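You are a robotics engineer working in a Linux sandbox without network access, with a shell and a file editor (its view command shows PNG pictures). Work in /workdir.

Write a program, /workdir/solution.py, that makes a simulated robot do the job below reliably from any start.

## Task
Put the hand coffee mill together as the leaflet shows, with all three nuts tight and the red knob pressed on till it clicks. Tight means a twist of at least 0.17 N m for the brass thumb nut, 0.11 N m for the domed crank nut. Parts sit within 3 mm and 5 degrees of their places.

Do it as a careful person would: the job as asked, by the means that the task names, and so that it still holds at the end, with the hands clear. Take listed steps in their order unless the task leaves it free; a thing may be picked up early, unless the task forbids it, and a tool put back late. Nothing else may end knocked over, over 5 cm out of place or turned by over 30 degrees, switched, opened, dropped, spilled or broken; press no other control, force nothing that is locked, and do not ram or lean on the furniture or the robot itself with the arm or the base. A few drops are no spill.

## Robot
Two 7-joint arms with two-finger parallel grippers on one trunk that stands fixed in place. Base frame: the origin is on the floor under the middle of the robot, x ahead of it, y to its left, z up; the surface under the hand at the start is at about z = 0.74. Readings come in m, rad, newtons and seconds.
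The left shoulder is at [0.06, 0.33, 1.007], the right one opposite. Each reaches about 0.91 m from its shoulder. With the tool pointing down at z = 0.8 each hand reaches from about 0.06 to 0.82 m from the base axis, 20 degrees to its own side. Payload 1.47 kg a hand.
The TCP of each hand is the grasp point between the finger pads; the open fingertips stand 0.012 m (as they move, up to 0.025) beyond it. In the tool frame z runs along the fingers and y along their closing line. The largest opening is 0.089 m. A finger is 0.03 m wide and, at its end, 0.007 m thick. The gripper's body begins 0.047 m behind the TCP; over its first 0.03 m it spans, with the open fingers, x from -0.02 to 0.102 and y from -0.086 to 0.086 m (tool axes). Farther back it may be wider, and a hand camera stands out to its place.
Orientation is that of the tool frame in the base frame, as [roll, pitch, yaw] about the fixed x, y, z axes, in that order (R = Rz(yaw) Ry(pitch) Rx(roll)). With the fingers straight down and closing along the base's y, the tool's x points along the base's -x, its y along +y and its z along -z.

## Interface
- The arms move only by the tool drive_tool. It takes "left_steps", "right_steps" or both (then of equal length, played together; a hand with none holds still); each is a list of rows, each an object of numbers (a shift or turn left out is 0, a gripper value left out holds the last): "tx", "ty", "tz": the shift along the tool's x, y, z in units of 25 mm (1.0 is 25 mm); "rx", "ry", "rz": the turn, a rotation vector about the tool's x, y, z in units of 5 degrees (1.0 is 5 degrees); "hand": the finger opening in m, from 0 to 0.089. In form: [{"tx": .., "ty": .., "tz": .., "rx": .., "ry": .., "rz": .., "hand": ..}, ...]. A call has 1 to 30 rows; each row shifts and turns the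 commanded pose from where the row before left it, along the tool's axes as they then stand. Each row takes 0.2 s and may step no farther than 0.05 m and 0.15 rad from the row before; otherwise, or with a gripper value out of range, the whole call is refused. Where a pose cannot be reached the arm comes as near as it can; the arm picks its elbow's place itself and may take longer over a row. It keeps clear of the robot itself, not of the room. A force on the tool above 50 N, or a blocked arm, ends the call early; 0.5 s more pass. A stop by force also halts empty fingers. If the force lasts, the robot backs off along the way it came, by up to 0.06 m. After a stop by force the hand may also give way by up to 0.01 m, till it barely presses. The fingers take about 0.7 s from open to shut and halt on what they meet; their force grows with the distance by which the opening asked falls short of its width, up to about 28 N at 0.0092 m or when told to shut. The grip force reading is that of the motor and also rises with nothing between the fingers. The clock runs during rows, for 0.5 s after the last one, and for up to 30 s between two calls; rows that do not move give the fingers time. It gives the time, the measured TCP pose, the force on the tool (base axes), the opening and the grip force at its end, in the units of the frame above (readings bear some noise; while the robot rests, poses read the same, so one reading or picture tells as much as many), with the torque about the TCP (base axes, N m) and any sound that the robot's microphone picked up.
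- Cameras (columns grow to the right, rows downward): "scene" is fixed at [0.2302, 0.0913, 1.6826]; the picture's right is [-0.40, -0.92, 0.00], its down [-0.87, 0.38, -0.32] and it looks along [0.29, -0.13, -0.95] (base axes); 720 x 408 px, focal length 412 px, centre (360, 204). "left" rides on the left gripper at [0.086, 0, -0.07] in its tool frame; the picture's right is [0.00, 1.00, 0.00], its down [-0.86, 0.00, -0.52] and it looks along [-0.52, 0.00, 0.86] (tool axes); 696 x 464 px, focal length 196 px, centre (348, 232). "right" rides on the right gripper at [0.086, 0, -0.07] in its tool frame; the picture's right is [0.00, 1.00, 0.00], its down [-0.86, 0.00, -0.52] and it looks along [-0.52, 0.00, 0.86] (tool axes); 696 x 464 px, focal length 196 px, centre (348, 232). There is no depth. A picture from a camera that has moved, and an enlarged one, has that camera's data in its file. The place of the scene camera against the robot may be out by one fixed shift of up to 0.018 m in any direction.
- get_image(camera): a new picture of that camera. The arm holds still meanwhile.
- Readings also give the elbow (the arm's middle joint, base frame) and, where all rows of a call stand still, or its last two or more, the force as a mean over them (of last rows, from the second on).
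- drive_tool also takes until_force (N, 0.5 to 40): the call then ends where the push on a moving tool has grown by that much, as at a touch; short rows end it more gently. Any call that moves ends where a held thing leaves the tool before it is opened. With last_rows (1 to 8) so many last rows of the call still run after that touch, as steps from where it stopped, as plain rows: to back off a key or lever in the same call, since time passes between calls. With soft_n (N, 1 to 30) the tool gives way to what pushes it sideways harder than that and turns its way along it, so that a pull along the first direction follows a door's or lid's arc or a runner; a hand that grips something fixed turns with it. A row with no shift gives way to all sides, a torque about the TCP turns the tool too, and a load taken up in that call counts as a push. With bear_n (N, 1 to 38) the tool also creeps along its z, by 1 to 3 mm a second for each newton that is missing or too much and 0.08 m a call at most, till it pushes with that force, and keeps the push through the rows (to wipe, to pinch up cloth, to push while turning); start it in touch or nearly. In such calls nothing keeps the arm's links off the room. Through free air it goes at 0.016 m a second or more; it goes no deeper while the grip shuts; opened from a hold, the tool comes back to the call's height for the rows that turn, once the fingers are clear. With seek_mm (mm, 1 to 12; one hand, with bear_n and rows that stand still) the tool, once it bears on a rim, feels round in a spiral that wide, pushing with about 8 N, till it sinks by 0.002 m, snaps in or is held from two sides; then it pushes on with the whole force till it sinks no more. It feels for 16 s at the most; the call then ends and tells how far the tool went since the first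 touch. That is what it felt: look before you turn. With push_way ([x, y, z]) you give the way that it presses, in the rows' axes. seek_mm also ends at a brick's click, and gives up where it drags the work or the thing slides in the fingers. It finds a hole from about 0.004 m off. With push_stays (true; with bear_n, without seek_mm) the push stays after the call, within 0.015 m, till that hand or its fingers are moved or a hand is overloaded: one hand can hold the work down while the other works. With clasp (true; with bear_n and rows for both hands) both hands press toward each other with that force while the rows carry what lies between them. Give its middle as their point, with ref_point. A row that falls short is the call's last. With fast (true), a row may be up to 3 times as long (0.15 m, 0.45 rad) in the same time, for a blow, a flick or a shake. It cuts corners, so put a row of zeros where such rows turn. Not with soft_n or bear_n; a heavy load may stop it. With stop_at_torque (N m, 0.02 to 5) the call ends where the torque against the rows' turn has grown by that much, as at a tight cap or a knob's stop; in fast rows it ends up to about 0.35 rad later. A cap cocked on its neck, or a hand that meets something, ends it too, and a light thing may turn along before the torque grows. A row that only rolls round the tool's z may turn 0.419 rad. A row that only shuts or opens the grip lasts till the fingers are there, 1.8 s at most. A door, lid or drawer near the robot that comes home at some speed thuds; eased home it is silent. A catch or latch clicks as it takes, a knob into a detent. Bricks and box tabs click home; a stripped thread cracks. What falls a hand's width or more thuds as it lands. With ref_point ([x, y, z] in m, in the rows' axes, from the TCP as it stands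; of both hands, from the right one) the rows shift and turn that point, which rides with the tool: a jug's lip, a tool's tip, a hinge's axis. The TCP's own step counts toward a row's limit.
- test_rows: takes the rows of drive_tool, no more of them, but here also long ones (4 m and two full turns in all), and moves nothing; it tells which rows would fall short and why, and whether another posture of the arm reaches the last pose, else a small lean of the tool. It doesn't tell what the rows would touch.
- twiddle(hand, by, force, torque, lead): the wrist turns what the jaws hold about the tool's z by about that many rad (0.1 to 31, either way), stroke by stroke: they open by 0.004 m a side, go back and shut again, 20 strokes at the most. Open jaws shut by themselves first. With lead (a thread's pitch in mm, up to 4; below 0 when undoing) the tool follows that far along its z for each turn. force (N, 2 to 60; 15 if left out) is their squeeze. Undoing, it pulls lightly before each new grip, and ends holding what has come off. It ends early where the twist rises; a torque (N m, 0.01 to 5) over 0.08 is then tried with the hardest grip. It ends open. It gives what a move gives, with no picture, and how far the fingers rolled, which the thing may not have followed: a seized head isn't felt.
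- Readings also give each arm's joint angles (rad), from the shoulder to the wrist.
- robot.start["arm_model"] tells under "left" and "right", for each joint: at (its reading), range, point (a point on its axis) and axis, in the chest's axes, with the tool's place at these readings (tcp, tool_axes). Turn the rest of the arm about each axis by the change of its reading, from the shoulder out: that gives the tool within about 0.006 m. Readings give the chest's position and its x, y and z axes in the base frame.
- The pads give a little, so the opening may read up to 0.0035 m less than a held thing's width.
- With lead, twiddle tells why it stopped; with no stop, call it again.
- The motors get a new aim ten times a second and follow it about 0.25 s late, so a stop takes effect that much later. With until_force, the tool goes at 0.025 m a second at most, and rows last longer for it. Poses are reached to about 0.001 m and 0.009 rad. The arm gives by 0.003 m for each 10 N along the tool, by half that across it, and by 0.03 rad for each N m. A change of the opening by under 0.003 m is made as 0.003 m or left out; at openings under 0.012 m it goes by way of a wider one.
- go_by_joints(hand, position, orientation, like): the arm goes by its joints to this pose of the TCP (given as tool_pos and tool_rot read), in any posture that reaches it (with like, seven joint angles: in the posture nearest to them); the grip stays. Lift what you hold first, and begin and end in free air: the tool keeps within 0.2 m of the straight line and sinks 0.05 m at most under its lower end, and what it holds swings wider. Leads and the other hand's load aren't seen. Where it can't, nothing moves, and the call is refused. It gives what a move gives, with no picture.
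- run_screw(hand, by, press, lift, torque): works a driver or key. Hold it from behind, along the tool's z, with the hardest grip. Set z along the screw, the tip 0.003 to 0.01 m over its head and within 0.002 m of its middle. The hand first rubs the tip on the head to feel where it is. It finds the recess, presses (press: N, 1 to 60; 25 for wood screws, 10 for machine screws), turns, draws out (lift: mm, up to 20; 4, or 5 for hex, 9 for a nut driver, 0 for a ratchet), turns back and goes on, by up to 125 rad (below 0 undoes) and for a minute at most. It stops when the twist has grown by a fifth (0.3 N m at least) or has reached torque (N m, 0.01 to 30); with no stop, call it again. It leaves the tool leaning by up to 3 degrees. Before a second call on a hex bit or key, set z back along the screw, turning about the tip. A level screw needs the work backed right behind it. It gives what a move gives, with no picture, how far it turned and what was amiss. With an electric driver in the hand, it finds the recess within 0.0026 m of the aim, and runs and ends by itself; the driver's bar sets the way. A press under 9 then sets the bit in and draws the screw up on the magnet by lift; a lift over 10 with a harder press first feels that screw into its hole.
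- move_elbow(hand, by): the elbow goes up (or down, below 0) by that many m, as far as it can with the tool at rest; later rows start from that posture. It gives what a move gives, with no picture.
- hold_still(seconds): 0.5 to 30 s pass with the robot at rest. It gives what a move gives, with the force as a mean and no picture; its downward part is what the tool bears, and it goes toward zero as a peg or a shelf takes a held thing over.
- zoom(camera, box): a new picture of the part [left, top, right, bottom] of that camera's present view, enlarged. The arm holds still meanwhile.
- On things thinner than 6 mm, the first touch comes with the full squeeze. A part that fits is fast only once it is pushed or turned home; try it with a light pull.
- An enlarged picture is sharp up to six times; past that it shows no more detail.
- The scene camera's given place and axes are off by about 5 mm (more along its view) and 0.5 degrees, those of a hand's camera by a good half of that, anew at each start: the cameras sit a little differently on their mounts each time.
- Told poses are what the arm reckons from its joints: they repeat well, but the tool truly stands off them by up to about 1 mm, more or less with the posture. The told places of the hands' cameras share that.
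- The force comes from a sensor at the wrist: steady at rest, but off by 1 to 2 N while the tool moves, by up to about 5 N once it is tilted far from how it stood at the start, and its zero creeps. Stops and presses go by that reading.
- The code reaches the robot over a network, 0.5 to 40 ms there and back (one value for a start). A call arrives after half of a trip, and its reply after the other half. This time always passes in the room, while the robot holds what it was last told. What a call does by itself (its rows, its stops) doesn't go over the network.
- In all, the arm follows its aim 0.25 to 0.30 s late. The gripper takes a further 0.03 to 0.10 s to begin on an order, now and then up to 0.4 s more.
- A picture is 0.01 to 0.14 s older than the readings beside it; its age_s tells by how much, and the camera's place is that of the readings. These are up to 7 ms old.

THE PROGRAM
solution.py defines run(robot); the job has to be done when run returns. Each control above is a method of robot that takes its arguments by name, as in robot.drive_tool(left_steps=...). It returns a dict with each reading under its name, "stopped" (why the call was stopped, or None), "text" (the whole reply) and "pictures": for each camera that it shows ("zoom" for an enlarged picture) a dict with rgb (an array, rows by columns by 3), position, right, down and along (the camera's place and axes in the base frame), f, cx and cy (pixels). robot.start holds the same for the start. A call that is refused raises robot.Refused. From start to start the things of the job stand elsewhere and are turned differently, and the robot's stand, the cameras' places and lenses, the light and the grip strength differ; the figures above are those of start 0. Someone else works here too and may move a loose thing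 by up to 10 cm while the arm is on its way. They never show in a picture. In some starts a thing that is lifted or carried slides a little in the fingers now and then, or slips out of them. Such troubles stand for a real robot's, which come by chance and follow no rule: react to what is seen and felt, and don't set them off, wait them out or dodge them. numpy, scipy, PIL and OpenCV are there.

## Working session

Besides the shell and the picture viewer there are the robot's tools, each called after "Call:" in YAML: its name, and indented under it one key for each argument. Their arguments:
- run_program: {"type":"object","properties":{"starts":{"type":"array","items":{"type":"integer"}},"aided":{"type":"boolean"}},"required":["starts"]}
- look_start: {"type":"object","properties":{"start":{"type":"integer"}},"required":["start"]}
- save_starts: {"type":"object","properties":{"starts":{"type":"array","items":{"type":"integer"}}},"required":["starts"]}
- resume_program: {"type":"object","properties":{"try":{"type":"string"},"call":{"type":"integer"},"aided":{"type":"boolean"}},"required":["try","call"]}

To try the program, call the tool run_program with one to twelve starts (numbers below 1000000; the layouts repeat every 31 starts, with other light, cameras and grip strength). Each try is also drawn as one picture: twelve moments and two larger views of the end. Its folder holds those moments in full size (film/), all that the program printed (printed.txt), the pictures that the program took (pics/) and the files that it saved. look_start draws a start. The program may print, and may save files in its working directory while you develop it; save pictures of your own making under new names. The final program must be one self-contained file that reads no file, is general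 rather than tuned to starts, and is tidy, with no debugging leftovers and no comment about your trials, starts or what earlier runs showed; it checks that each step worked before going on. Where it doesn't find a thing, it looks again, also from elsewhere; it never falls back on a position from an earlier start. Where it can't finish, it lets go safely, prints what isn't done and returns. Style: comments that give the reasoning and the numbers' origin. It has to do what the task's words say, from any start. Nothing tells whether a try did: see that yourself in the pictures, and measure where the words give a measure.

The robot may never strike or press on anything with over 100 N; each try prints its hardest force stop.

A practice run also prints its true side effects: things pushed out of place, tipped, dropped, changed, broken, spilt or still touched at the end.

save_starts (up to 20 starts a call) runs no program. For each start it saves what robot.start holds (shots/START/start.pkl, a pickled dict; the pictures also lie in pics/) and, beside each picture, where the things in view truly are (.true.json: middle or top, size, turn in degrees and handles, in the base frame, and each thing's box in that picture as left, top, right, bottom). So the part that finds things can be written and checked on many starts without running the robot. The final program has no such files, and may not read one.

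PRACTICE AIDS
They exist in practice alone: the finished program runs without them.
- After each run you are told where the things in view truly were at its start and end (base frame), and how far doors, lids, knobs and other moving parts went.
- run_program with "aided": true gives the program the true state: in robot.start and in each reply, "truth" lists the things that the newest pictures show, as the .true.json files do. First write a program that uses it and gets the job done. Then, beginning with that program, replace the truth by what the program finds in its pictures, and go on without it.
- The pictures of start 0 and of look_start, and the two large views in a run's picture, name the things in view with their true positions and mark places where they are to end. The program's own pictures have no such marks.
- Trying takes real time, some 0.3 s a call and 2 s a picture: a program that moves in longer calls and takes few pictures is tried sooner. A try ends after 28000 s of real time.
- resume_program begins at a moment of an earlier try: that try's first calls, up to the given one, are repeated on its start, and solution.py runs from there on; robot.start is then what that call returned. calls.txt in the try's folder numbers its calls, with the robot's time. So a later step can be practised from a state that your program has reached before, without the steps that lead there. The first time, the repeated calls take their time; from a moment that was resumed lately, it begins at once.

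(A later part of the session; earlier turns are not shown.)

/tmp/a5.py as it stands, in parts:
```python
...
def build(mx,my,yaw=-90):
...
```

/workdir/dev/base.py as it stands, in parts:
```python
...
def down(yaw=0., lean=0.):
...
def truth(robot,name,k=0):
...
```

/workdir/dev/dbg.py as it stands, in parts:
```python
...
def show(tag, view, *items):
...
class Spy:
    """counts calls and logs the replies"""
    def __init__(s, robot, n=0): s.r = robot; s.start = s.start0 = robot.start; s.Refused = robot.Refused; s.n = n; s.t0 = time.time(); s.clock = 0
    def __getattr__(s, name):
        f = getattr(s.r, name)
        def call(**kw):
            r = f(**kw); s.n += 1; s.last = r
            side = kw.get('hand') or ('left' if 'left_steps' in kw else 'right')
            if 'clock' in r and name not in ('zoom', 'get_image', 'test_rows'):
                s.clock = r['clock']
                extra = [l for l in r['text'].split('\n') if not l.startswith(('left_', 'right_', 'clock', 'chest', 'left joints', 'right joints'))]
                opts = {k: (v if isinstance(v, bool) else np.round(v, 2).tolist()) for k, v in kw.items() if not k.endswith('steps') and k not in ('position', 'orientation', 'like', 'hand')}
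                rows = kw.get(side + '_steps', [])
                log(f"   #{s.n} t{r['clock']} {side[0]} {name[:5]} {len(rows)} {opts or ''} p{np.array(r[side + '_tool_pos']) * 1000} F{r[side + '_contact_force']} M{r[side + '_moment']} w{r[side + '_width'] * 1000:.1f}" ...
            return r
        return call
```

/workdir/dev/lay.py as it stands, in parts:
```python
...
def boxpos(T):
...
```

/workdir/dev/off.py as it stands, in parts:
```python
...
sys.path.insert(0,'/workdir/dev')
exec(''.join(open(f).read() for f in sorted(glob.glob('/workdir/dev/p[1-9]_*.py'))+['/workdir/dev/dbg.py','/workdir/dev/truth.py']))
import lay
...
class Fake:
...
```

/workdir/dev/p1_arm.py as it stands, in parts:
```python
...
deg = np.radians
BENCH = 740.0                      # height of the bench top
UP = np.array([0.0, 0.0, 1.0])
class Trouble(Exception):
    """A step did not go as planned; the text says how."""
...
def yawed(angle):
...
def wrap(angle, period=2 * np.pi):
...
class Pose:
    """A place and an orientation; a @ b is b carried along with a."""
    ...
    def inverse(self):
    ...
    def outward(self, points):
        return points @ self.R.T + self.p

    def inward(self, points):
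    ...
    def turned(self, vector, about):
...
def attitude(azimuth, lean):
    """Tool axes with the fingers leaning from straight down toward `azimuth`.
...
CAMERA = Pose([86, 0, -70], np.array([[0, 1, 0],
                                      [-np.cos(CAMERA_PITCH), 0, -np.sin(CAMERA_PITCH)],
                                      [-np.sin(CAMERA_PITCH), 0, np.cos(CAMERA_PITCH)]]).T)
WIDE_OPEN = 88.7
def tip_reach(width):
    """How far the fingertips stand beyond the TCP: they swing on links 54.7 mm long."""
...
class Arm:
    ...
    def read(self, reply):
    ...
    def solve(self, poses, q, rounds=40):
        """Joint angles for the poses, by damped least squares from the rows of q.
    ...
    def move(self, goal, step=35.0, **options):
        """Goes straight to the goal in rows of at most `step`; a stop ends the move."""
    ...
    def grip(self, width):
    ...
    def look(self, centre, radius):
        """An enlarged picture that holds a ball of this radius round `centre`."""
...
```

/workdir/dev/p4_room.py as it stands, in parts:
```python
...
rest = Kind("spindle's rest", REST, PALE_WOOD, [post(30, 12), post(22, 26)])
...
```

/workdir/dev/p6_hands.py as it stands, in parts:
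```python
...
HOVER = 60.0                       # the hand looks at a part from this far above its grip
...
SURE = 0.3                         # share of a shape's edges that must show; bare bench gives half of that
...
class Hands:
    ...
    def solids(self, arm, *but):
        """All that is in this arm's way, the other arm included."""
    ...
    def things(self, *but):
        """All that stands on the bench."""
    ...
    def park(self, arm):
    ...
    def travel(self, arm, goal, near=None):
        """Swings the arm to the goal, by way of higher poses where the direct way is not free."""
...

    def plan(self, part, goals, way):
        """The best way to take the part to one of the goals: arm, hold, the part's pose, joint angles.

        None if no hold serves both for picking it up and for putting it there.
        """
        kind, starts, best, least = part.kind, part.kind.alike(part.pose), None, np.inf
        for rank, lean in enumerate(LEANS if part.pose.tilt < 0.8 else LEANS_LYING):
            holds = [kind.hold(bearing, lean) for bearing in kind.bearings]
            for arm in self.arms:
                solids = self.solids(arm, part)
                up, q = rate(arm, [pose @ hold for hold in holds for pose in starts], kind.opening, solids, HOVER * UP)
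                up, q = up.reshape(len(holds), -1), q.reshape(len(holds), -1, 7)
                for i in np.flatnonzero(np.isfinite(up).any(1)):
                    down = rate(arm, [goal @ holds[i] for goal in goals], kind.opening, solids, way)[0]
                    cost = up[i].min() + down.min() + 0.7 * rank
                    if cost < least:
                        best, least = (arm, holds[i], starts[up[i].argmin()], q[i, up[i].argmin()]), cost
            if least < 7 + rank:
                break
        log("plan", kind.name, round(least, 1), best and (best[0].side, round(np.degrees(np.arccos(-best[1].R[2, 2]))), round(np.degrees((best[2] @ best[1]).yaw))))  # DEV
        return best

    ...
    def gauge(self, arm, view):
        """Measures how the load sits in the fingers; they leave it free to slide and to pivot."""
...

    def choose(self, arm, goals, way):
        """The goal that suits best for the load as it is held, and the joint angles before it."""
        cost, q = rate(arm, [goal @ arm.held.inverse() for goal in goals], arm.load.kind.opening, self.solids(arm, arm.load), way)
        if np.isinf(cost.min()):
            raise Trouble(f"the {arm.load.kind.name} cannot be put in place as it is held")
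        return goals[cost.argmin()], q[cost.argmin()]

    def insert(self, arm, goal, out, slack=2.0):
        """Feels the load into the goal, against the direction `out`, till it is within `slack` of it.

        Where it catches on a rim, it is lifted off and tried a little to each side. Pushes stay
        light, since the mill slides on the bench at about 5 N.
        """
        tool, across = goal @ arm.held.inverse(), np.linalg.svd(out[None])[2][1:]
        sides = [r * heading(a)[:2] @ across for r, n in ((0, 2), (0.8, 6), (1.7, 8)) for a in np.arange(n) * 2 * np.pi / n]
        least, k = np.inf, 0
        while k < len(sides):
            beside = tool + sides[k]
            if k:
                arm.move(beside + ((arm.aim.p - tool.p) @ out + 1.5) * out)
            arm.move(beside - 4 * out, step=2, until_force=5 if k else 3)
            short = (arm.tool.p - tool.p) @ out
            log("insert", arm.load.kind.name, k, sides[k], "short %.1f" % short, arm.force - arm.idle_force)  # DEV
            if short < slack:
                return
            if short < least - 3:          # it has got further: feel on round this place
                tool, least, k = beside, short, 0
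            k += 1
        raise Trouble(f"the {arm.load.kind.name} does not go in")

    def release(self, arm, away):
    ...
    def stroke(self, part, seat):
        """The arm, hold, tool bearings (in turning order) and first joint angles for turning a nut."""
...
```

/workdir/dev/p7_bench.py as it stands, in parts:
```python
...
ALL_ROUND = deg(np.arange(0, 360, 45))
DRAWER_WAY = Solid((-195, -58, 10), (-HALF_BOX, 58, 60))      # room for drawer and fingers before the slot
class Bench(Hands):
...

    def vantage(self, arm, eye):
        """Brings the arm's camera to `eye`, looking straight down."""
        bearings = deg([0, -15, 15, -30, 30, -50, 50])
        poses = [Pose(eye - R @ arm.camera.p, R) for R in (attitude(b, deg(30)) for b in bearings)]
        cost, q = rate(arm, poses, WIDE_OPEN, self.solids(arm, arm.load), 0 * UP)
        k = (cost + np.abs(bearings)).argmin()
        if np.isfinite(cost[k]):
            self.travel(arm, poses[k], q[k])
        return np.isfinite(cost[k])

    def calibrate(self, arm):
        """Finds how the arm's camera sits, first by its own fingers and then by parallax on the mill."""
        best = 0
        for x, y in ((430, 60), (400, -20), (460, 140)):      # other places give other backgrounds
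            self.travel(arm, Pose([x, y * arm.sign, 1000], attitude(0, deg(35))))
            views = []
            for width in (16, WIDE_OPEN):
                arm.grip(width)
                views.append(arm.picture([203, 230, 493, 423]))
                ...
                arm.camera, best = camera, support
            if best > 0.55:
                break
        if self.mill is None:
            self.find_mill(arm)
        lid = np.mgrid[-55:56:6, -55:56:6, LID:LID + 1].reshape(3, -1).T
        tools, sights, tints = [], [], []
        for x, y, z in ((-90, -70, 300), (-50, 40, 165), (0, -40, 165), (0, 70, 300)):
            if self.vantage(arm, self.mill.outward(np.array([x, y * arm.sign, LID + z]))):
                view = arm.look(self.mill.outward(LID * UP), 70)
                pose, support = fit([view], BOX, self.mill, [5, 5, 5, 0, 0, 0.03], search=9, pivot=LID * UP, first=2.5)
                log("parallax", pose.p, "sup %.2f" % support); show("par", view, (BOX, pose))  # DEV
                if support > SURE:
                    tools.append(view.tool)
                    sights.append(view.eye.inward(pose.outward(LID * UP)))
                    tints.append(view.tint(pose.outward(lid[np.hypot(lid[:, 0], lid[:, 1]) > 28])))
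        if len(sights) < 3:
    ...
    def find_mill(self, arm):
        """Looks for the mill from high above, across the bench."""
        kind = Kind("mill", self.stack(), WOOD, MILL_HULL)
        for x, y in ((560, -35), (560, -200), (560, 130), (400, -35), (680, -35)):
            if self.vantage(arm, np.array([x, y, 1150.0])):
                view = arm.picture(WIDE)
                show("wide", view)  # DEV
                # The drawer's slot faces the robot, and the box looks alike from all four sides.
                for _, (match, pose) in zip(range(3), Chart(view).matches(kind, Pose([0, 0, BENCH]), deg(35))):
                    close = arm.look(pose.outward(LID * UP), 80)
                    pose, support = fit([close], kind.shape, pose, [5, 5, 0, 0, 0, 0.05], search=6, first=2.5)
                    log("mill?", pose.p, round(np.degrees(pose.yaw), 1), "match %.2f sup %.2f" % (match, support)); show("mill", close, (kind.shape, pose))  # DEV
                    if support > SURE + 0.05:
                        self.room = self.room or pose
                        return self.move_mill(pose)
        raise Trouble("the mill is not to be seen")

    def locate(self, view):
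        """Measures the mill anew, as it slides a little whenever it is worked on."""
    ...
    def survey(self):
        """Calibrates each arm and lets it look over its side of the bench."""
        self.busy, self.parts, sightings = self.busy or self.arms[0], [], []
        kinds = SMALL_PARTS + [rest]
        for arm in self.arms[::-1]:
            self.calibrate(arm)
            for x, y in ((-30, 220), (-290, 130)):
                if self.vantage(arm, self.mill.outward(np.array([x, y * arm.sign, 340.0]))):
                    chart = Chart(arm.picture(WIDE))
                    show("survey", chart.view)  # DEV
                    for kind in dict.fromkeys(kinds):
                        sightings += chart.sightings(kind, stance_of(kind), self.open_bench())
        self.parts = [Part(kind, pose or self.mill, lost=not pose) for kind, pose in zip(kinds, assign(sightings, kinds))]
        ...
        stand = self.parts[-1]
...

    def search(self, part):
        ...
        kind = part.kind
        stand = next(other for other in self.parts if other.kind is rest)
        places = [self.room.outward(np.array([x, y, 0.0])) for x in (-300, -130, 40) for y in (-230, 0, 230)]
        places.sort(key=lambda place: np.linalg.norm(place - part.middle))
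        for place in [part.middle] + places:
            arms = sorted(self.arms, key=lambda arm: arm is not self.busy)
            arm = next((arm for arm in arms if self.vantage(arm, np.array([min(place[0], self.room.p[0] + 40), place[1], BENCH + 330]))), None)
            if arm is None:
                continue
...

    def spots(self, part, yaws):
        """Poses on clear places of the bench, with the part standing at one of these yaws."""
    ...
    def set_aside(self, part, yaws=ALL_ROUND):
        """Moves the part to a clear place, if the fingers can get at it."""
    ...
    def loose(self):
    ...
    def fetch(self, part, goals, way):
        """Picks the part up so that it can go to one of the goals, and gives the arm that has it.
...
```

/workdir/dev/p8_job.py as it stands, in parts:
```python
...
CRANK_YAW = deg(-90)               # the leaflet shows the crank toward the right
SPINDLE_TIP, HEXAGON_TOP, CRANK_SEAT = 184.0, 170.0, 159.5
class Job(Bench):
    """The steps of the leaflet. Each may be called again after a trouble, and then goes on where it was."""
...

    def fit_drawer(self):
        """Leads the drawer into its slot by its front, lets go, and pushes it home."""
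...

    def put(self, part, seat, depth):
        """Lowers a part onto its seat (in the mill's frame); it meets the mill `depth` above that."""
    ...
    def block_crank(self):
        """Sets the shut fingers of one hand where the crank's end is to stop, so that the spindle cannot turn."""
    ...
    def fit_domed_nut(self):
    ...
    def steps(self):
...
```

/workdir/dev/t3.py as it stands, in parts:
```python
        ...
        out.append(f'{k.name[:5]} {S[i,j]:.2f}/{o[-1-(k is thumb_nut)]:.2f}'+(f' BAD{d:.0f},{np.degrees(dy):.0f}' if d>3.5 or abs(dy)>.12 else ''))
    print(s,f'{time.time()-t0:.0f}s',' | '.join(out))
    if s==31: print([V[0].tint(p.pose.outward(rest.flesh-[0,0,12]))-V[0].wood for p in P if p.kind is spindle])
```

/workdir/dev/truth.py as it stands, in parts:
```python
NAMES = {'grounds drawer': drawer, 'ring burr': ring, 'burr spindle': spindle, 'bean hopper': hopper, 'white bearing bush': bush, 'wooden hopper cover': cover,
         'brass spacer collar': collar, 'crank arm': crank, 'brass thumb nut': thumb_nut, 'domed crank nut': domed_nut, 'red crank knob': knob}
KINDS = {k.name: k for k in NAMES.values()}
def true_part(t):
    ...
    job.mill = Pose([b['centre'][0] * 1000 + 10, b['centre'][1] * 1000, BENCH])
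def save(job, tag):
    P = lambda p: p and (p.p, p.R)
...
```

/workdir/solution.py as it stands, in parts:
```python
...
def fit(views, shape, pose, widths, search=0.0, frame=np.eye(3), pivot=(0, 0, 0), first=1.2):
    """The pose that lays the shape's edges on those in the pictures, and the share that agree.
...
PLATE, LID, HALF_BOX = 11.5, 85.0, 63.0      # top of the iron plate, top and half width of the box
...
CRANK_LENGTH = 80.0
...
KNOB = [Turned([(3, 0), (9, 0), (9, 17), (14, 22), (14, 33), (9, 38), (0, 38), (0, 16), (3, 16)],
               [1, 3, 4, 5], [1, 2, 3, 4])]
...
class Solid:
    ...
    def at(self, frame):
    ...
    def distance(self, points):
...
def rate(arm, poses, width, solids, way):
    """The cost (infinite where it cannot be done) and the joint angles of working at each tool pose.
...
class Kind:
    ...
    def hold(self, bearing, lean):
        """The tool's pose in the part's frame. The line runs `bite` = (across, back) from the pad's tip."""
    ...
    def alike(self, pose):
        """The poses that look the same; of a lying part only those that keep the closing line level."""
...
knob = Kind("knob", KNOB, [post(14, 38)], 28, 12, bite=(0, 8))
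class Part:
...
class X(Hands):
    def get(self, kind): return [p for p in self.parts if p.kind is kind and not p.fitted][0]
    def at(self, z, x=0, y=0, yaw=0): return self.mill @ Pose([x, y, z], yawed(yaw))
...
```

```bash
        self.screw(part, low, 0.24, 4.5)          # 0.17 N m and a margin for the sensor

    def hexagon_yaw(self):
        """How the spindle's hexagon is turned against the mill, as seen from straight above."""
        tip = self.mill.outward(SPINDLE_TIP * UP)
        arm = next((arm for arm in (self.busy, self.other(self.busy)) if self.vantage(arm, tip + 140 * UP)), None)
        if arm is None:
            raise Trouble("no camera gets above the spindle")
        view = arm.look(tip, 15)
        top, _ = fit([view], SPINDLE, self.part(spindle).pose, [2, 2, 0, 0, 0, 0], search=3)
        yaws, scores = deg(np.arange(0, 60, 1.5)), []
        for yaw in yaws:
            corners = [[*top.p[:2], BENCH + HEXAGON_TOP] + 5.8 * heading(yaw + k * np.pi / 3) for k in range(7)]
            sides = Lines(*zip(corners, corners[1:]))
            scores.append(np.sqrt(view.nearest_edges(*view.normals(sides.points, sides.tangents), 1)[1]).mean())
        yaw = np.angle(np.exp(6j * yaws) @ np.square(scores - np.min(scores))) / 6
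        log("hexagon", np.degrees(yaw), np.array(scores)[::2]); show("hex", view, ([Lines(*[(5.8 * heading(k * np.pi / 3), 5.8 * heading((k + 1) * np.pi / 3)) for k in range(6)])], Pose([*top.p[:2], BENCH + HEXAGON_TOP], yawed(yaw))))  # DEV
        return yaw - self.mill.yaw

    def fit_crank(self):
        # It goes on a little short of its place; turning the domed nut takes it on to there.
        yaw = CRANK_YAW + deg(8) + (self.hexagon_yaw() - CRANK_YAW - deg(8)) % deg(60)
        self.put(self.part(crank), Pose([0, 0, CRANK_SEAT], yawed(yaw)), 25)

    def block_crank(self):
        """Sets the shut fingers of one hand where the crank's end is to stop, so that the spindle cannot turn."""
        place = self.mill @ Pose([0, 0, 0], yawed(CRANK_YAW))
        point = place.outward(np.array([CRANK_LENGTH, -9.55, CRANK_SEAT + 3.5]))
        arm, way = self.arms[1], -70 * place.R[:, 1]
        poses = [Pose(point - 26 * R[:, 2], R) for R in
                 (attitude(self.mill.yaw + deg(bearing), deg(lean)) for lean in (80, 70) for bearing in (10, 0, 20))]
        cost, q = rate(arm, poses, 0, self.solids(arm, self.part(crank)), way)
        log("block", cost)  # DEV
        k = (cost + 0.5 * np.arange(len(poses))).argmin()
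        self.travel(arm, poses[k] + way, q[k])
        arm.grip(0)
        arm.move(poses[k], step=4, until_force=4)
        self.helper, self.busy = arm, None

    def free_crank(self):
        arm, self.helper = self.helper, None
        if self.busy:
            self.helper = arm
            self.park(self.busy)
        self.helper, self.busy = None, arm
        arm.move(arm.aim - 70 * arm.aim.R[:, 2] * [1, 1, 0], step=10)

    def fit_domed_nut(self):
        part, low = self.part(domed_nut), (CRANK_SEAT + 10.5) * UP
        self.put(part, Pose(low + 9 * UP), 6)
        self.block_crank()
        self.screw(part, low, 0.18, 7)            # 0.11 N m and a margin; the spindle has play
        self.free_crank()
        self.part(crank).pose = self.mill @ Pose([0, 0, CRANK_SEAT], yawed(CRANK_YAW))

    def find_pin(self, view):
        """The place on the crank's end where the knob sits."""
        part, end = self.part(crank), np.array([CRANK_LENGTH, 0, 10])
        pose, support = fit([view], CRANK[1:], part.pose, [3, 3, 0, 0, 0, 0.03], search=10, pivot=end)
        log("pin", self.mill.inward(pose.outward(end)), "sup %.2f" % support); show("pin", view, (CRANK, pose))  # DEV
        if support < SURE:
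            raise Trouble("the crank's pin is not to be seen")
        part.pose = pose
        return pose.outward(end)

    def fit_knob(self):
        part = self.part(knob)
        if not part.fitted:
            goals = knob.alike(self.part(crank).pose @ Pose([CRANK_LENGTH, 0, 10]))
            arm = self.fetch(part, goals, 35 * UP)
            goal, q = self.choose(arm, goals, 35 * UP)
            self.travel(arm, goal @ arm.held.inverse() + 35 * UP, q)
            view = arm.look(goal.p + 35 * UP, 45)
            self.gauge(arm, view)
            view.screens = [solid.at(arm.tool @ arm.held) for solid in knob.hull]
            goal = Pose(self.find_pin(view), goal.R)
            arm.move(goal @ arm.held.inverse() + 30 * UP)
            arm.move(goal @ arm.held.inverse() + 20 * UP, step=4, until_force=4)
            self.insert(arm, goal, UP, slack=5)
            self.release(arm, 50 * UP)
            part.pose, part.fitted = goal, True
        # The knob slides in the grip before it clicks, so the shut fingers press on its top.
        arm = self.busy
        view = arm.look(part.middle, 30)
        part.pose, support = fit([view], KNOB, Pose(part.pose.p), [3, 3, 1, 0.03, 0.03, 0], search=4)
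        log("knob", self.mill.inward(part.pose.p), "sup %.2f" % support); show("knob", view, (KNOB, part.pose))  # DEV
        top = part.pose.outward(38 * UP)
        poses = [Pose(top + 26 * UP, attitude(bearing, 0)) for bearing in deg(np.arange(-90, 91, 15))]
        cost, q = rate(arm, poses, 0, self.solids(arm, part), 30 * UP)
        tool = poses[cost.argmin()]
        arm.grip(0)
        self.travel(arm, tool + 30 * UP, q[cost.argmin()])
        arm.move(tool + 8 * UP, step=5, until_force=4)
        arm.move(tool - 8 * UP, step=2, until_force=3)
        for force in (8, 12, 15, 18, 21, 24, 27, 30):
            arm.drive([arm.aim] * 8, bear_n=force)
            clicked = "heard: snap" in arm.text
            if clicked:
                break
        arm.move(arm.aim + 40 * UP, step=4)
        if not clicked:
            raise Trouble("the knob did not click")

    def recover(self):
        """Brings the hands clear after a trouble, finds the mill again and puts down what is held."""
        arm = self.busy
        if arm:
            if not arm.load and arm.width > 4:
                arm.grip(arm.width + 6)
            if arm.tool.p[2] < BENCH + 270:
                arm.move(arm.aim + HOVER * UP, step=5, until_force=10)
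        if self.helper:
            self.free_crank()
        if self.parts:
            self.find_mill(arm if arm and arm.load else self.busy or self.arms[1])
        if arm and arm.load:
            self.set_down(arm, self.spots(arm.load, ALL_ROUND))

    def steps(self):
        put = lambda kind, z, depth, yaw=0: lambda: self.put(self.part(kind), Pose([0, 0, z], yawed(yaw)), depth)
        return [("find the mill and its parts", self.survey),
                ("slide the drawer in", self.fit_drawer),
                ("put the ring burr in", put(ring, LID - POCKET_DEPTH, 13)),
                ("stand the spindle in", put(spindle, SPINDLE_FOOT, 41)),
                ("put the hopper on", put(hopper, LID, 60, deg(-45))),
                ("tighten the first thumb nut", lambda: self.fit_thumb_nut(0)),
                ("tighten the second thumb nut", lambda: self.fit_thumb_nut(1)),
                ("put the bush on", put(bush, 126, 58)),
                ("put the cover on", put(cover, 135, 49)),
                ("put the collar on", put(collar, 149, 35)),
                ("put the crank on", self.fit_crank),
                ("tighten the domed nut", self.fit_domed_nut),
                ("press the knob on", self.fit_knob)]


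def run(robot):
    job, first = begin(robot)  # DEV
    steps = job.steps()
    steps = steps[first:]  # DEV
    troubles = 0
    while steps and troubles < 5:
        name, step = steps[0]
        try:
            if troubles:
                job.recover()
            save(job, 13 - len(steps))  # DEV
            step()
            steps, troubles = steps[1:], 0
        except (Trouble, robot.Refused) as trouble:
            print(f"{name}: {trouble}")
            log("TROUBLE", name, trouble)  # DEV
            troubles += 1
    try:
        if steps:
            job.recover()
        if job.busy:
            job.park(job.busy)
    except (Trouble, robot.Refused) as trouble:
        print(f"clearing the hands: {trouble}")
    print("not done: " + "; ".join(name for name, _ in steps) if steps else "the mill is put together")
E
grep -n "job.put\|\.put(" ../runs/01[2-9]_start0/solution.py | grep -v "def put" | cut -c1-200 | sort -u -k2 | head -20
```

```text
../runs/012_start0/solution.py:982:    arm, goal = job.put(job.get(thumb_nut), at(90, *STUDS[0][:2]), 25, [stud(STUDS[0])], job.mill, 13, keep=True)
```

```bash
cd /workdir/runs; grep -n "put(" 00[7-9]_start0/solution.py 01[0-2]_start0/solution.py | grep -v "def put" | cut -c1-200; grep -h -v "^   #" 00[7-9]_start0/log.txt 01[0-1]_start0/log.txt | cut -c1-150 | grep -i "seat\|after" ; tail -12 033_start0/log.txt | cut -c1-330; cat 036_start0/printed.txt | tail -30 | cut -c1-250
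```

```text
008_start0/solution.py:978:    job.put(job.get(ring), at(72), 25, BOX, job.mill, 12)
008_start0/solution.py:979:    job.put(job.get(spindle), at(54), 55, RING, at(72), 42)
008_start0/solution.py:980:    job.put(job.get(hopper), at(84, yaw=-np.pi / 4), 108, [BOX[0]] + [stud(s) for s in STUDS], job.mill, 19)
009_start0/solution.py:979:    job.put(job.get(ring), at(72), 25, BOX, job.mill, 12)
009_start0/solution.py:980:    job.put(job.get(spindle), at(54), 55, RING, at(72), 42)
009_start0/solution.py:981:    job.put(job.get(hopper), at(84, yaw=-np.pi / 4), 108, [BOX[0]] + [stud(s) for s in STUDS], job.mill, 19)
011_start0/solution.py:973:    job.put(job.get(ring), at(72), 25, BOX, job.mill, 12)
011_start0/solution.py:974:    job.put(job.get(spindle), at(54), 55, RING, at(72), 42)
011_start0/solution.py:975:    job.put(job.get(hopper), at(84, yaw=-np.pi / 4), 108, [BOX[0]] + [stud(s) for s in STUDS], job.mill, 19)
012_start0/solution.py:982:    arm, goal = job.put(job.get(thumb_nut), at(90, *STUDS[0][:2]), 25, [stud(STUDS[0])], job.mill, 13, keep=True)
seat ring burr [-1.   -1.26 72.08] [0.48 0.21 0.08]
after [-0.64 -1.16 72.78] 0.57128626
seat spindle [-0.19  1.59 55.46] [0.43 0.16 1.46]
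after [-0.19  1.99 54.46] 0.5153963
seat hopper [ 0.02  2.08 85.92] [0.49 0.8  1.92]
after [ 0.44  2.49 89.95] 0.6306786
   #564 t839.8 r drive 8 {'bear_n': 18, 'push_way': [-0.99, 0.0, 0.16]} p[ 644.4 -127.6  935.7] F[-1.1, -5.0, 16.8] M[0.13, -0.12, -0.08] w28.1
press [ 3.39 -2.76 -6.93] '0002, -0.0001, 1.0069]\nchest axes: [[1.0, 0.0, 0.0004], [0.0, 1.0, 0.0001], [-0.0004, -0.0001, 1.0]]'
   #566 t842.0 r drive 8 {'bear_n': 22, 'push_way': [-0.99, 0.0, 0.15]} p[ 644.1 -126.9  925.1] F[-0.6, -3.8, 17.1] M[0.16, -0.07, -0.03] w28.1
press [  2.99  -2.   -17.56] 'tion: [-0.0002, -0.0, 1.0069]\nchest axes: [[1.0, 0.0, 0.0004], [0.0, 1.0, 0.0], [-0.0004, 0.0, 1.0]]'
   #568 t844.2 r drive 8 {'bear_n': 26, 'push_way': [-0.99, 0.0, 0.15]} p[ 644.7 -126.9  924.4] F[-3.2, -5.8, 25.9] M[0.42, -0.05, 0.14] w28.1 heard: snap
press [  3.89  -1.52 -18.  ] '1, 1.0069]\nchest axes: [[1.0, 0.0, 0.0006], [0.0, 1.0, 0.0001], [-0.0006, -0.0001, 1.0]]\nheard: snap'
   #570 t846.5 r drive 8 {'bear_n': 30, 'push_way': [-0.99, 0.01, 0.14]} p[ 644.6 -127.   924.1] F[-4.0, -6.9, 31.1] M[0.51, -0.05, 0.19] w28.1
press [  3.98  -1.49 -18.16] '0007, -0.0001, 1.0069]\nchest axes: [[1.0, 0.0, 0.0008], [0.0, 1.0, 0.0001], [-0.0008, -0.0001, 1.0]]'
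   #572 t847.5 r drive 1  p[ 645.8 -125.9  923.6] F[-0.6, -4.9, 29.3] M[0.63, -0.21, 0.15] w38.4
   #573 t848.2 r drive 1  p[ 645.5 -125.6  923.6] F[-1.1, -4.7, 29.3] M[0.63, -0.21, 0.16] w38.4
   #575 t849.9 r drive 5  p[ 643.3 -123.8  951.1] F[0.1, -0.3, 0.7] M[-0.04, 0.09, 0.04] w38.4
== saved knob call 576 clock 849.9
```

View /workdir/pics/leaf.png

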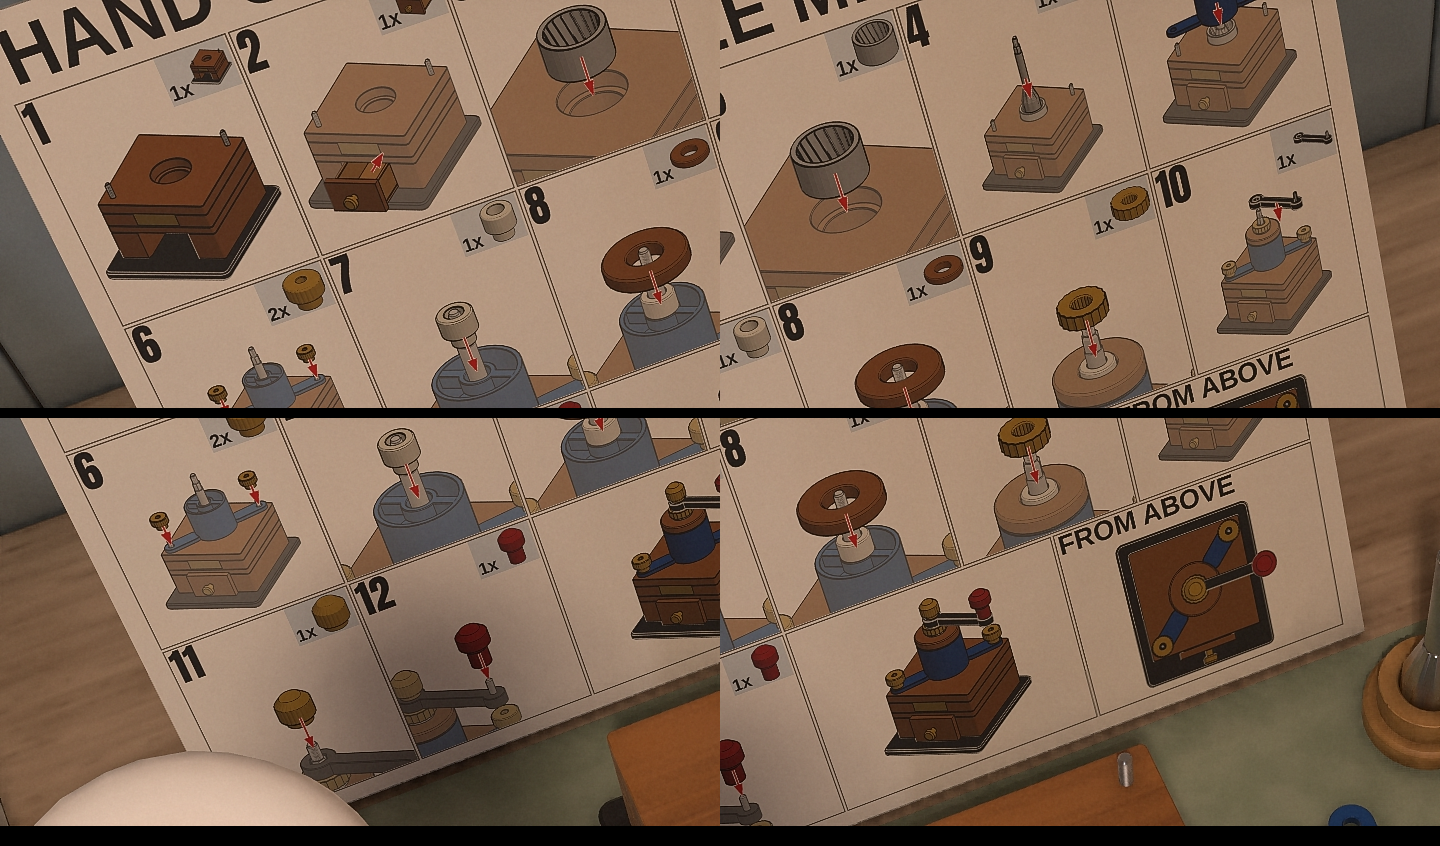

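```bash
cd /workdir/dev; python3 - <<'E'
s=open('p6_hands.py').read()
s=s.replace('''    def plan(self, part, goals, way):''','''    def best(self, poses, width, way, *but, arms=None, extra=0):
        """The arm, pose and joint angles that suit best among the poses; the arm at work is preferred."""
        options = []
        for arm in arms or self.arms:
            cost, q = rate(arm, poses, width, self.solids(arm, *but), way)
            k = (cost + extra).argmin()
            options.append((cost[k] + 3 * (arm is not self.busy), arm, poses[k], q[k]))
        cost, *choice = min(options, key=lambda option: option[0])
        if np.isinf(cost):
            raise Trouble(f"no hand has room at {poses[0].p.round()}")
        return choice

    def plan(self, part, goals, way):''')
a=s.index('    def choose('); b=s.index('    def insert(')
s=s[:a]+'''    def choose(self, arm, goals, way):
        """The goal that suits best for the load as it is held, and the joint angles before it."""
        _, tool, q = self.best([goal @ arm.held.inverse() for goal in goals], arm.load.kind.opening, way, arm.load, arms=[arm])
        return tool @ arm.held, q

'''+s[b:]
open('p6_hands.py','w').write(s)

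s=open('p7_bench.py').read()
a=s.index('    def vantage('); b=s.index('    def calibrate(')
s=s[:a]+'''    def vantage(self, eye, arm=None):
        """Brings a camera to `eye`, looking straight down. Gives its arm, or None if none gets there."""
        bearings = deg([0, -15, 15, -30, 30, -50, 50])
        poses = [Pose(eye - R @ CAMERA.p, R) for R in (attitude(b, deg(30)) for b in bearings)]
        try:
            arm, pose, q = self.best(poses, WIDE_OPEN, 0 * UP, arms=arm and [arm], extra=np.abs(bearings))
        except Trouble:
            return None
        self.travel(arm, pose, q)
        return arm

'''+s[b:]
s=s.replace("self.vantage(arm, self.mill.outward(np.array([x, y * arm.sign, LID + z])))","self.vantage(self.mill.outward([x, y * arm.sign, LID + z]), arm)")
s=s.replace("self.vantage(arm, np.array([x, y, 1150.0]))","self.vantage([x, y, BENCH + 410], arm)")
s=s.replace("self.vantage(arm, self.mill.outward(np.array([x, y * arm.sign, 340.0])))","self.vantage(self.mill.outward([x, y * arm.sign, 340]), arm)")
s=s.replace('''            arms = sorted(self.arms, key=lambda arm: arm is not self.busy)
            arm = next((arm for arm in arms if self.vantage(arm, np.array([min(place[0], self.room.p[0] + 40), place[1], BENCH + 330]))), None)
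''','''            arm = self.vantage([min(place[0], self.room.p[0] + 40), place[1], BENCH + 330])
''')
s=s.replace("self.room.outward(np.array([x, y, 0.0]))","self.room.outward([x, y, 0])")
open('p7_bench.py','w').write(s)

s=open('p8_job.py').read()
a=s.index('    def fit_drawer('); b=s.index('    def put(')
s=s[:a]+'''    def enter_drawer(self):
        """Leads the drawer into its slot by its front."""
        part, out = self.part(drawer), -self.mill.R[:, 0]
        for other in self.loose():
            if other is not part and DRAWER_WAY.at(self.mill).distance(other.pose.outward(other.kind.skin)).min() < 0:
                self.set_aside(other)
        # The fingers stay 24 mm clear of the box; 72 mm further out the tray's end is clear of it too.
        seat = Pose([-HALF_BOX - 24, 0, PLATE + 1.5])
        arm = self.fetch(part, [self.mill @ seat], 72 * out + 5 * UP)
        self.travel(arm, self.mill @ seat @ arm.held.inverse() + 72 * out + 90 * UP)
        view = arm.look(self.mill.outward([-60, 0, 90]), 95)
        self.gauge(arm, view)
        self.locate(view)
        before = self.mill @ seat @ arm.held.inverse() + 72 * out
        arm.move(before + 70 * UP)
        arm.move(before + 8 * UP, step=5, until_force=4)
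        arm.move(before - 12 * UP, step=1.5, until_force=2)       # the plate tells the height
        rise = arm.tool.p[2] - before.p[2] + 1.2
        log("plate", rise)  # DEV
        if not arm.stopped or abs(rise) > 8:
            raise Trouble("the drawer did not come down on the plate")
        arm.move(before + rise * UP)
        self.insert(arm, self.mill @ seat + rise * UP, out, slack=20)
        arm.move(arm.aim - 4 * UP, step=1, until_force=2)
        self.release(arm, 45 * out)
        part.fitted = True

    def push_drawer(self):
        """Pushes the drawer's front, 8 mm thick, against the box, with the fingers astride its knob."""
        part, out, R = self.part(drawer), -self.mill.R[:, 0], attitude(self.mill.yaw, deg(30))
        corner = R @ [15.5, 0, tip_reach(34) + 1]                 # the fingers' foremost edge
        home = Pose(self.mill.outward([-HALF_BOX - 8, 0, PLATE + 22]) - corner, R)
        arm, start, q = self.best([home + 55 * out], 34, HOVER * UP, part)
        if np.linalg.norm(arm.aim.p - start.p) > 50 or np.abs(arm.aim.R - R).max() > 0.5:
            self.travel(arm, start + HOVER * UP, q)
        arm.grip(34)
        arm.move(start, step=5, until_force=4)
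        for force in (2.5, 4.5):
            arm.move(home - 6 * out, step=2, until_force=force)
            front = arm.tool.p + corner
            if (arm.tool.p - home.p) @ out < 1:
                break
        arm.move(arm.aim + 20 * out)
        arm.move(arm.aim + 90 * UP)
        part.pose = self.mill @ Pose([-HALF_BOX, 0, PLATE])
        self.locate(arm.look(self.mill.outward([-20, 0, 70]), 85))
        log("drawer", self.mill.inward(front))  # DEV
        if self.mill.inward(front)[0] < -HALF_BOX - 8 - 1.5:
            raise Trouble("the drawer is not home")

'''+s[b:]
s=s.replace('''        arm = next((arm for arm in (self.busy, self.other(self.busy)) if self.vantage(arm, tip + 140 * UP)), None)
''','''        arm = self.vantage(tip + 125 * UP)
''')
a=s.index('    def block_crank('); b=s.index('    def fit_domed_nut(')
s=s[:a]+'''    def block_crank(self):
        """Sets the shut fingers of one hand where the crank's end is to stop, so that the spindle cannot turn."""
        place = self.mill @ Pose([0, 0, CRANK_SEAT], yawed(CRANK_YAW))
        point, way = place.outward([CRANK_LENGTH, -9.55, 3.5]), -70 * place.R[:, 1]
        poses = [Pose(point - 26 * R[:, 2], R) for R in
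                 (attitude(self.mill.yaw + deg(bearing), deg(lean)) for lean in (80, 70) for bearing in (10, 0, 20))]
        arm, pose, q = self.best(poses, 0, way, self.part(crank), arms=self.arms[1:], extra=0.5 * np.arange(6))
        self.travel(arm, pose + way, q)
        arm.grip(0)
        arm.move(pose, step=4, until_force=4)
        self.helper, self.busy = arm, None

    def free_crank(self):
        if self.busy:
            self.park(self.busy)
        arm, self.busy, self.helper = self.helper, self.helper, None
        arm.move(arm.aim - 70 * arm.aim.R[:, 2] * [1, 1, 0], step=10)

'''+s[b:]
a=s.index('        top = part.pose.outward(38'); b=s.index('        arm.move(tool + 8 * UP, step=5, until_force=4)\n        arm.move(tool - 8')
s=s[:a]+'''        poses = [Pose(part.pose.outward(38 * UP) + 26 * UP, attitude(bearing, 0)) for bearing in deg(np.arange(-90, 91, 15))]
        arm, tool, q = self.best(poses, 0, 30 * UP, part)
        self.travel(arm, tool + 30 * UP, q)
        arm.grip(0)
'''+s[b:]
s=s.replace('''    def recover(self):''','''    def set_crank(self):
        """Turns the crank by its knob to where the leaflet shows it."""
        part = self.part(knob)
        for _ in range(3):
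            arm = self.vantage(self.mill.outward([0, -45, 380]))
            if arm is None:
                return
            view = arm.look(self.mill.outward([0, -20, 150]), 85)
            self.locate(view)
            part.pose, support = fit([view], KNOB, Pose(part.pose.p), [5, 5, 0, 0, 0, 0], search=12)
            x, y, _ = self.mill.inward(part.pose.p)
            turn = wrap(CRANK_YAW - np.arctan2(y, x))
            log("crank off", np.degrees(turn), np.hypot(x, y), "sup %.2f" % support); show("end", view, (KNOB, part.pose))  # DEV
            if support < SURE or abs(turn) < deg(1.5):
                return
            holds = [pose @ knob.hold(0, deg(30)) + 10 * UP for pose in knob.alike(part.pose)]
            arm, tool, q = self.best(holds, knob.opening, 40 * UP, part)
            self.travel(arm, tool + 40 * UP, q)
            arm.grip(knob.opening)
            arm.move(tool, step=4, until_force=4)
            arm.grip(0)
            arm.move(tool.turned(turn * UP, self.mill.p), step=2, until_force=4)
            arm.grip(knob.opening)
            arm.move(arm.aim + 40 * UP, step=10)
            part.pose = part.pose.turned(turn * UP, self.mill.p)

    def recover(self):''')
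s=s.replace('''("slide the drawer in", self.fit_drawer),''','''("lead the drawer into its slot", self.enter_drawer),
                ("push the drawer home", self.push_drawer),''')
s=s.replace('put(hopper, LID, 60,','put(hopper, LID, 99,')
s=s.replace('''("press the knob on", self.fit_knob)]''','''("press the knob on", self.fit_knob),
                ("turn the crank to its place", self.set_crank)]''')
s=s.replace('''    job, first = begin(robot)  # DEV
''','''    job = Job(robot)
    job, first = begin(robot)  # DEV
''').replace("save(job, 13 - len(steps))","save(job, len(job.steps()) - len(steps))")
open('p8_job.py','w').write(s)
s=open('p1_arm.py').read()
s=s.replace("return points @ self.R.T + self.p","return np.asarray(points) @ self.R.T + self.p")
open('p1_arm.py','w').write(s)

s=open('truth.py').read()
a=s.index('def save(')
s=s[:a]+'''KINDS[rest.name] = rest
def save(job, step):
    P = lambda p: p and (p.p, p.R)
    ix = lambda a: a and job.arms.index(a)
    d = dict(n=job.robot.n, step=step, start={k: v for k, v in job.robot.start0.items() if k != 'pictures'}, mill=P(job.mill), room=P(job.room),
             parts=[(p.kind.name, P(p.pose), p.fitted, p.lost) for p in job.parts], busy=ix(job.busy), helper=ix(job.helper),
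             arms=[(P(a.camera), a.load and job.parts.index(a.load), P(a.held), P(a.aim), a.wood) for a in job.arms])
    pickle.dump(d, open(f'state_{job.robot.n}.pkl', 'wb')); log('==', job.steps()[step][0], 'call', job.robot.n, 'clock', job.robot.clock, 'real %.0f cpu %.0f' % (time.time() - job.robot.t0, time.process_time()))
    if LAST is not None and step > LAST: raise SystemExit
def restore(cls, robot, f, now=None):
    d = pickle.load(open(f, 'rb')); P = lambda p: p and Pose(*p)
    spy = Spy(robot, d['n']); now = robot.start; spy.start = spy.start0 = d['start']
    job = cls(spy); job.mill = P(d['mill']); job.room = P(d['room'])
    for name, pose, fitted, lost in d['parts']:
        job.parts.append(Part(KINDS[name], P(pose), lost)); job.parts[-1].fitted = fitted
    job.helper = None if d.get('helper') is None else job.arms[d['helper']]
    job.busy = None if d['busy'] is None else job.arms[d['busy']]
    for a, (cam, load, held, aim, wood) in zip(job.arms, d['arms']):
        a.camera = P(cam); a.load = None if load is None else job.parts[load]; a.held = P(held); a.read(now); a.aim = P(aim); a.wood = wood
    return job, d['step']
RESUME = LAST = None
def begin(robot):
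    if RESUME:
        import glob
        # several states may be given: the one whose arms stand as the robot's do is taken
        here = np.r_[robot.start['left_tool_pos'], robot.start['right_tool_pos']] * 1000
        fs = [f for r in RESUME.split() for f in glob.glob('/workdir/runs/' + r)]
        f = min(fs, key=lambda f: np.abs(np.concatenate([a[3][0] for a in pickle.load(open(f, 'rb'))['arms']]) - here).sum())
        return restore(Job, robot, f)
    return Job(Spy(robot)), 0
'''
open('truth.py','w').write(s)
s=open('dbg.py').read()
s=s.replace("s.clock = 0\n","s.clock = 0; s.seen = []\n")
s=s.replace('''            return r
        return call''','''            for t in r.get('truth') or []:
                if t['name'] in NAMES or t['name'] == 'coffee mill box':
                    c = np.array(t['centre']) * 1000; old = [o for o in s.seen if o[0] == t['name']]
                    o = min(old, key=lambda o: np.linalg.norm(o[1] - c), default=None)
                    if o is None or np.linalg.norm(o[1] - c) > 1.8 or (t['name'] in ('crank arm', 'coffee mill box') and abs(o[2] - t['yaw']) > 1.5):
                        if o is not None and (np.linalg.norm(o[1] - c) < 20 or t['name'] != 'brass thumb nut'): s.seen = [x for x in s.seen if x is not o]
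                        s.seen.append((t['name'], c, t['yaw'])); log('   T', t['name'], c, t['yaw'], np.array(t.get('size', [0])) * 1000)
            return r
        return call''')
open('dbg.py','w').write(s)
E
cat > build.sh <<'E'
#!/bin/bash
# build.sh ['RESUME="..."; LAST=3'] : development build
cd /workdir/dev
(cat p[1-9]_*.py dbg.py truth.py; echo "$1") > ../solution.py && python3 -m py_compile ../solution.py && wc -l ../solution.py
E
./build.sh
cat > t6.py <<'E'
# offline: planning for whole layouts
from off import *
import lay
log=lambda *a:None
for s in map(int,sys.argv[1:]):
    T=lay.things(s); b=lay.boxpos(T)
    if s in (5,9,10): b={5:(670,-35),9:(670,-35),10:(720,15)}[s]
    job=Job(Fake(s)); job.mill=job.room=Pose([*b,BENCH]); job.parts=[true_part(t) for t in T if t['name'] in NAMES]
    job.parts.append(Part(rest,job.part(spindle).pose-12*UP)); out=[]; t0=time.time()
    back=np.array([-1.,0,0])
    S=[(drawer,0,Pose([-87,0,13]),72*back+5*UP,Pose([-63,0,11.5]))]+[(k,n,Pose([x,y,z],yawed(deg(w))),(d+9)*UP,None) for k,n,x,y,z,w,d in
       [(ring,0,0,0,73,0,13),(spindle,0,0,0,56,0,41),(hopper,0,0,0,85,-45,99),(thumb_nut,0,-49.4,49.4,96.5,0,7),(thumb_nut,1,49.4,-49.4,96.5,0,7),(bush,0,0,0,126,0,58),(cover,0,0,0,135,0,49),(collar,0,0,0,149,0,35),(crank,0,0,0,159.5,-50,25),(domed_nut,0,0,0,179,0,6),(knob,0,0,-80,169.5,0,26)]]
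    cor=[p.kind.name[:5] for p in job.loose() if p.kind is not drawer and DRAWER_WAY.at(job.mill).distance(p.pose.outward(p.kind.skin)).min()<0]
    for p in job.loose():
        if p.kind is not drawer and DRAWER_WAY.at(job.mill).distance(p.pose.outward(p.kind.skin)).min()<0:
            g=job.spots(p,ALL_ROUND); pl=g and job.plan(p,g,HOVER*UP); out.append(f'aside {p.kind.name[:5]} {bool(pl)}'); p.pose=g[0]
    for k,n,seat,way,end in S:
        try: p=job.part(k,n)
        except IndexError: out.append(k.name+' unseen'); continue
        costs=[]; log=lambda *a:costs.append(a)
        pl=job.plan(p,k.alike(job.mill@seat),way); c=costs[-1]
        if c[2]>9: out.append(f'{k.name[:5]} {c[2]} {c[3]}')
        if not pl:
            g=job.spots(p,ALL_ROUND); out.append(f'(aside {g and job.plan(p,g,HOVER*UP) and costs[-1][2:]})')
        p.pose=job.mill@(end or seat); p.fitted=True
        if k is thumb_nut:
            job.stroke(p,p.pose.p-4*UP); out.append('st '+' '.join(map(str,costs[-1][1:])))
        if k is domed_nut:
            place = job.mill @ Pose([0, 0, CRANK_SEAT], yawed(CRANK_YAW)); point, way = place.outward([CRANK_LENGTH, -9.55, 3.5]), -70 * place.R[:, 1]
            poses = [Pose(point - 26 * R[:, 2], R) for R in (attitude(deg(bearing), deg(lean)) for lean in (80, 70) for bearing in (10, 0, 20))]
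            arm,pose,q=job.best(poses,0,way,job.part(crank),arms=job.arms[1:],extra=.5*np.arange(6)); arm.tool,arm.width=pose,0; arm.q=arm.solve([pose],[q])[0][0]; job.helper=arm
            job.stroke(p,p.pose.p-7*UP); out.append(f'blk {poses.index(pose)} st '+' '.join(map(str,costs[-1][1:]))); job.helper=None; job.part(crank).pose=place
    print(s,b,f'{time.time()-t0:.0f}s',' | '.join(out),flush=True)
E
(OMP_NUM_THREADS=1 timeout 560 python3 t6.py 0 1 2 3 4 5 6 7 > /tmp/a.txt 2>&1 &  OMP_NUM_THREADS=1 timeout 560 python3 t6.py 8 9 10 11 12 13 14 15 > /tmp/b.txt 2>&1; wait); cat /tmp/a.txt /tmp/b.txt
```

```text
1772 ../solution.py
plan drawer 4.4 ('right', 30, -11)
Traceback (most recent call last):
  File "/workdir/dev/t6.py", line 21, in <module>
    pl=job.plan(p,k.alike(job.mill@seat),way); c=costs[-1]
                                                 ~~~~~^^^^
IndexError: list index out of range
plan thumb nut 3.8 ('left', 30, -86)
plan drawer 6.2 ('right', 30, 172)
Traceback (most recent call last):
  File "/workdir/dev/t6.py", line 21, in <module>
    pl=job.plan(p,k.alike(job.mill@seat),way); c=costs[-1]
                                                 ~~~~~^^^^
IndexError: list index out of range
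```

```bash
cd /workdir/dev; sed -i 's/^log=lambda \*a:None/import off; off.log=lambda *a:None/; s/costs=\[\]; log=lambda/costs=[]; off.log=lambda/' t6.py
(OMP_NUM_THREADS=1 timeout 560 python3 t6.py 0 1 2 3 4 5 6 7 > /tmp/a.txt 2>&1 &  OMP_NUM_THREADS=1 timeout 560 python3 t6.py 8 9 10 11 12 13 14 15 > /tmp/b.txt 2>&1; wait); cat /tmp/a.txt /tmp/b.txt
```

```text
0 [670. -35.] 45s st left 30.0 [  16. -104.] 8.2 | st right 30.0 [96. 48.] 3.5 | bush 11.3 ('left', 30, -6) | blk 0 st left 30.0 [ -8. -96.] 6.7
1 [720.  15.] 43s aside ring  True | st left 30.0 [  16. -104.] 8.3 | st right 40.0 [80. 48.] 1.6 | bush 11.7 ('right', 30, -47) | crank 9.1 ('left', 18, -158) | blk 0 st left 30.0 [ -8. -80.] 5.8 | knob inf None | (aside None)
2 [670. -35.] 52s aside crank True | st left 30.0 [  16. -104.] 8.2 | st right 30.0 [96. 48.] 3.5 | bush 11.3 ('right', 30, 15) | blk 0 st left 30.0 [ -8. -96.] 6.7
3 [670.  65.] 47s drawe 9.5 ('left', 6, 78) | st left 20.0 [  16. -104.] 8.0 | st right 30.0 [88. 48.] 2.9 | bush 11.4 ('right', 30, -164) | blk 0 st left 30.0 [  -8. -104.] 7.2
4 [720.  65.] 41s st left 30.0 [  16. -104.] 8.3 | st right 40.0 [80. 48.] 1.1 | bush 11.4 ('left', 30, 169) | blk 0 st left 30.0 [ -8. -88.] 6.1
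5 (670, -35) 47s aside bush True | ring  inf None | (aside None) | st left 30.0 [  16. -104.] 8.2 | st right 30.0 [96. 48.] 3.5 | bush 11.4 ('left', 30, 90) | blk 0 st left 30.0 [ -8. -96.] 6.7 | knob inf None | (aside None)
6 [670. -85.] 43s aside domed True | st left 30.0 [  16. -104.] 8.4 | st right 30.0 [104.  48.] 3.8 | bush 11.6 ('right', 30, 169) | blk 0 st left 30.0 [ -8. -88.] 6.2
7 [ 720. -135.] 39s aside crank True | st left 30.0 [ 24. -96.] 7.8 | st right 30.0 [88. 48.] 2.3 | bush inf None | (aside None) | blk 0 st left 40.0 [ -8. -72.] 4.4 | knob inf None | (aside None)
8 [670. -35.] 46s aside thumb True | st left 30.0 [  16. -104.] 8.2 | st right 30.0 [96. 48.] 3.5 | bush 11.3 ('left', 30, -72) | blk 0 st left 30.0 [ -8. -96.] 6.7
9 (670, -35) 47s aside knob False | drawe inf None | (aside (np.float64(4.5), ('left', 30, -17))) | st left 30.0 [  16. -104.] 8.2 | st right 30.0 [96. 48.] 3.5 | bush 11.3 ('left', 30, -7) | blk 0 st left 30.0 [ -8. -96.] 6.6
10 (720, 15) 48s aside crank True | aside thumb True | st left 30.0 [  16. -104.] 8.3 | st right 40.0 [80. 48.] 1.6 | bush 11.3 ('right', 30, -42) | blk 0 st left 30.0 [ -8. -80.] 5.8
11 [720. -35.] 42s st left 30.0 [ 24. -96.] 8.2 | st right 30.0 [80. 48.] 2.1 | bush 11.9 ('left', 30, -53) | blk 0 st left 30.0 [ -8. -80.] 5.3 | knob inf None | (aside None)
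12 [720. -35.] 38s st left 30.0 [  16. -104.] 8.2 | st right 30.0 [80. 48.] 2.1 | bush 11.3 ('left', 30, -98) | blk 0 st left 30.0 [ -8. -80.] 5.4
13 [670. -35.] 45s st left 30.0 [  16. -104.] 8.2 | st right 30.0 [96. 48.] 3.5 | bush 11.2 ('left', 30, -73) | blk 0 st left 30.0 [ -8. -96.] 6.6
14 [720. -35.] 43s aside bush True | aside thumb True | st left 30.0 [  16. -104.] 8.2 | st right 30.0 [80. 48.] 2.1 | bush 11.4 ('left', 30, 105) | blk 0 st left 30.0 [ -8. -80.] 5.4
15 [670.  65.] 45s aside thumb True | drawe inf None | (aside (np.float64(3.8), ('left', 30, -80))) | st left 20.0 [  16. -104.] 8.0 | st right 30.0 [88. 48.] 2.9 | bush 11.4 ('right', 30, -106) | blk 0 st left 30.0 [  -8. -104.] 7.2
```

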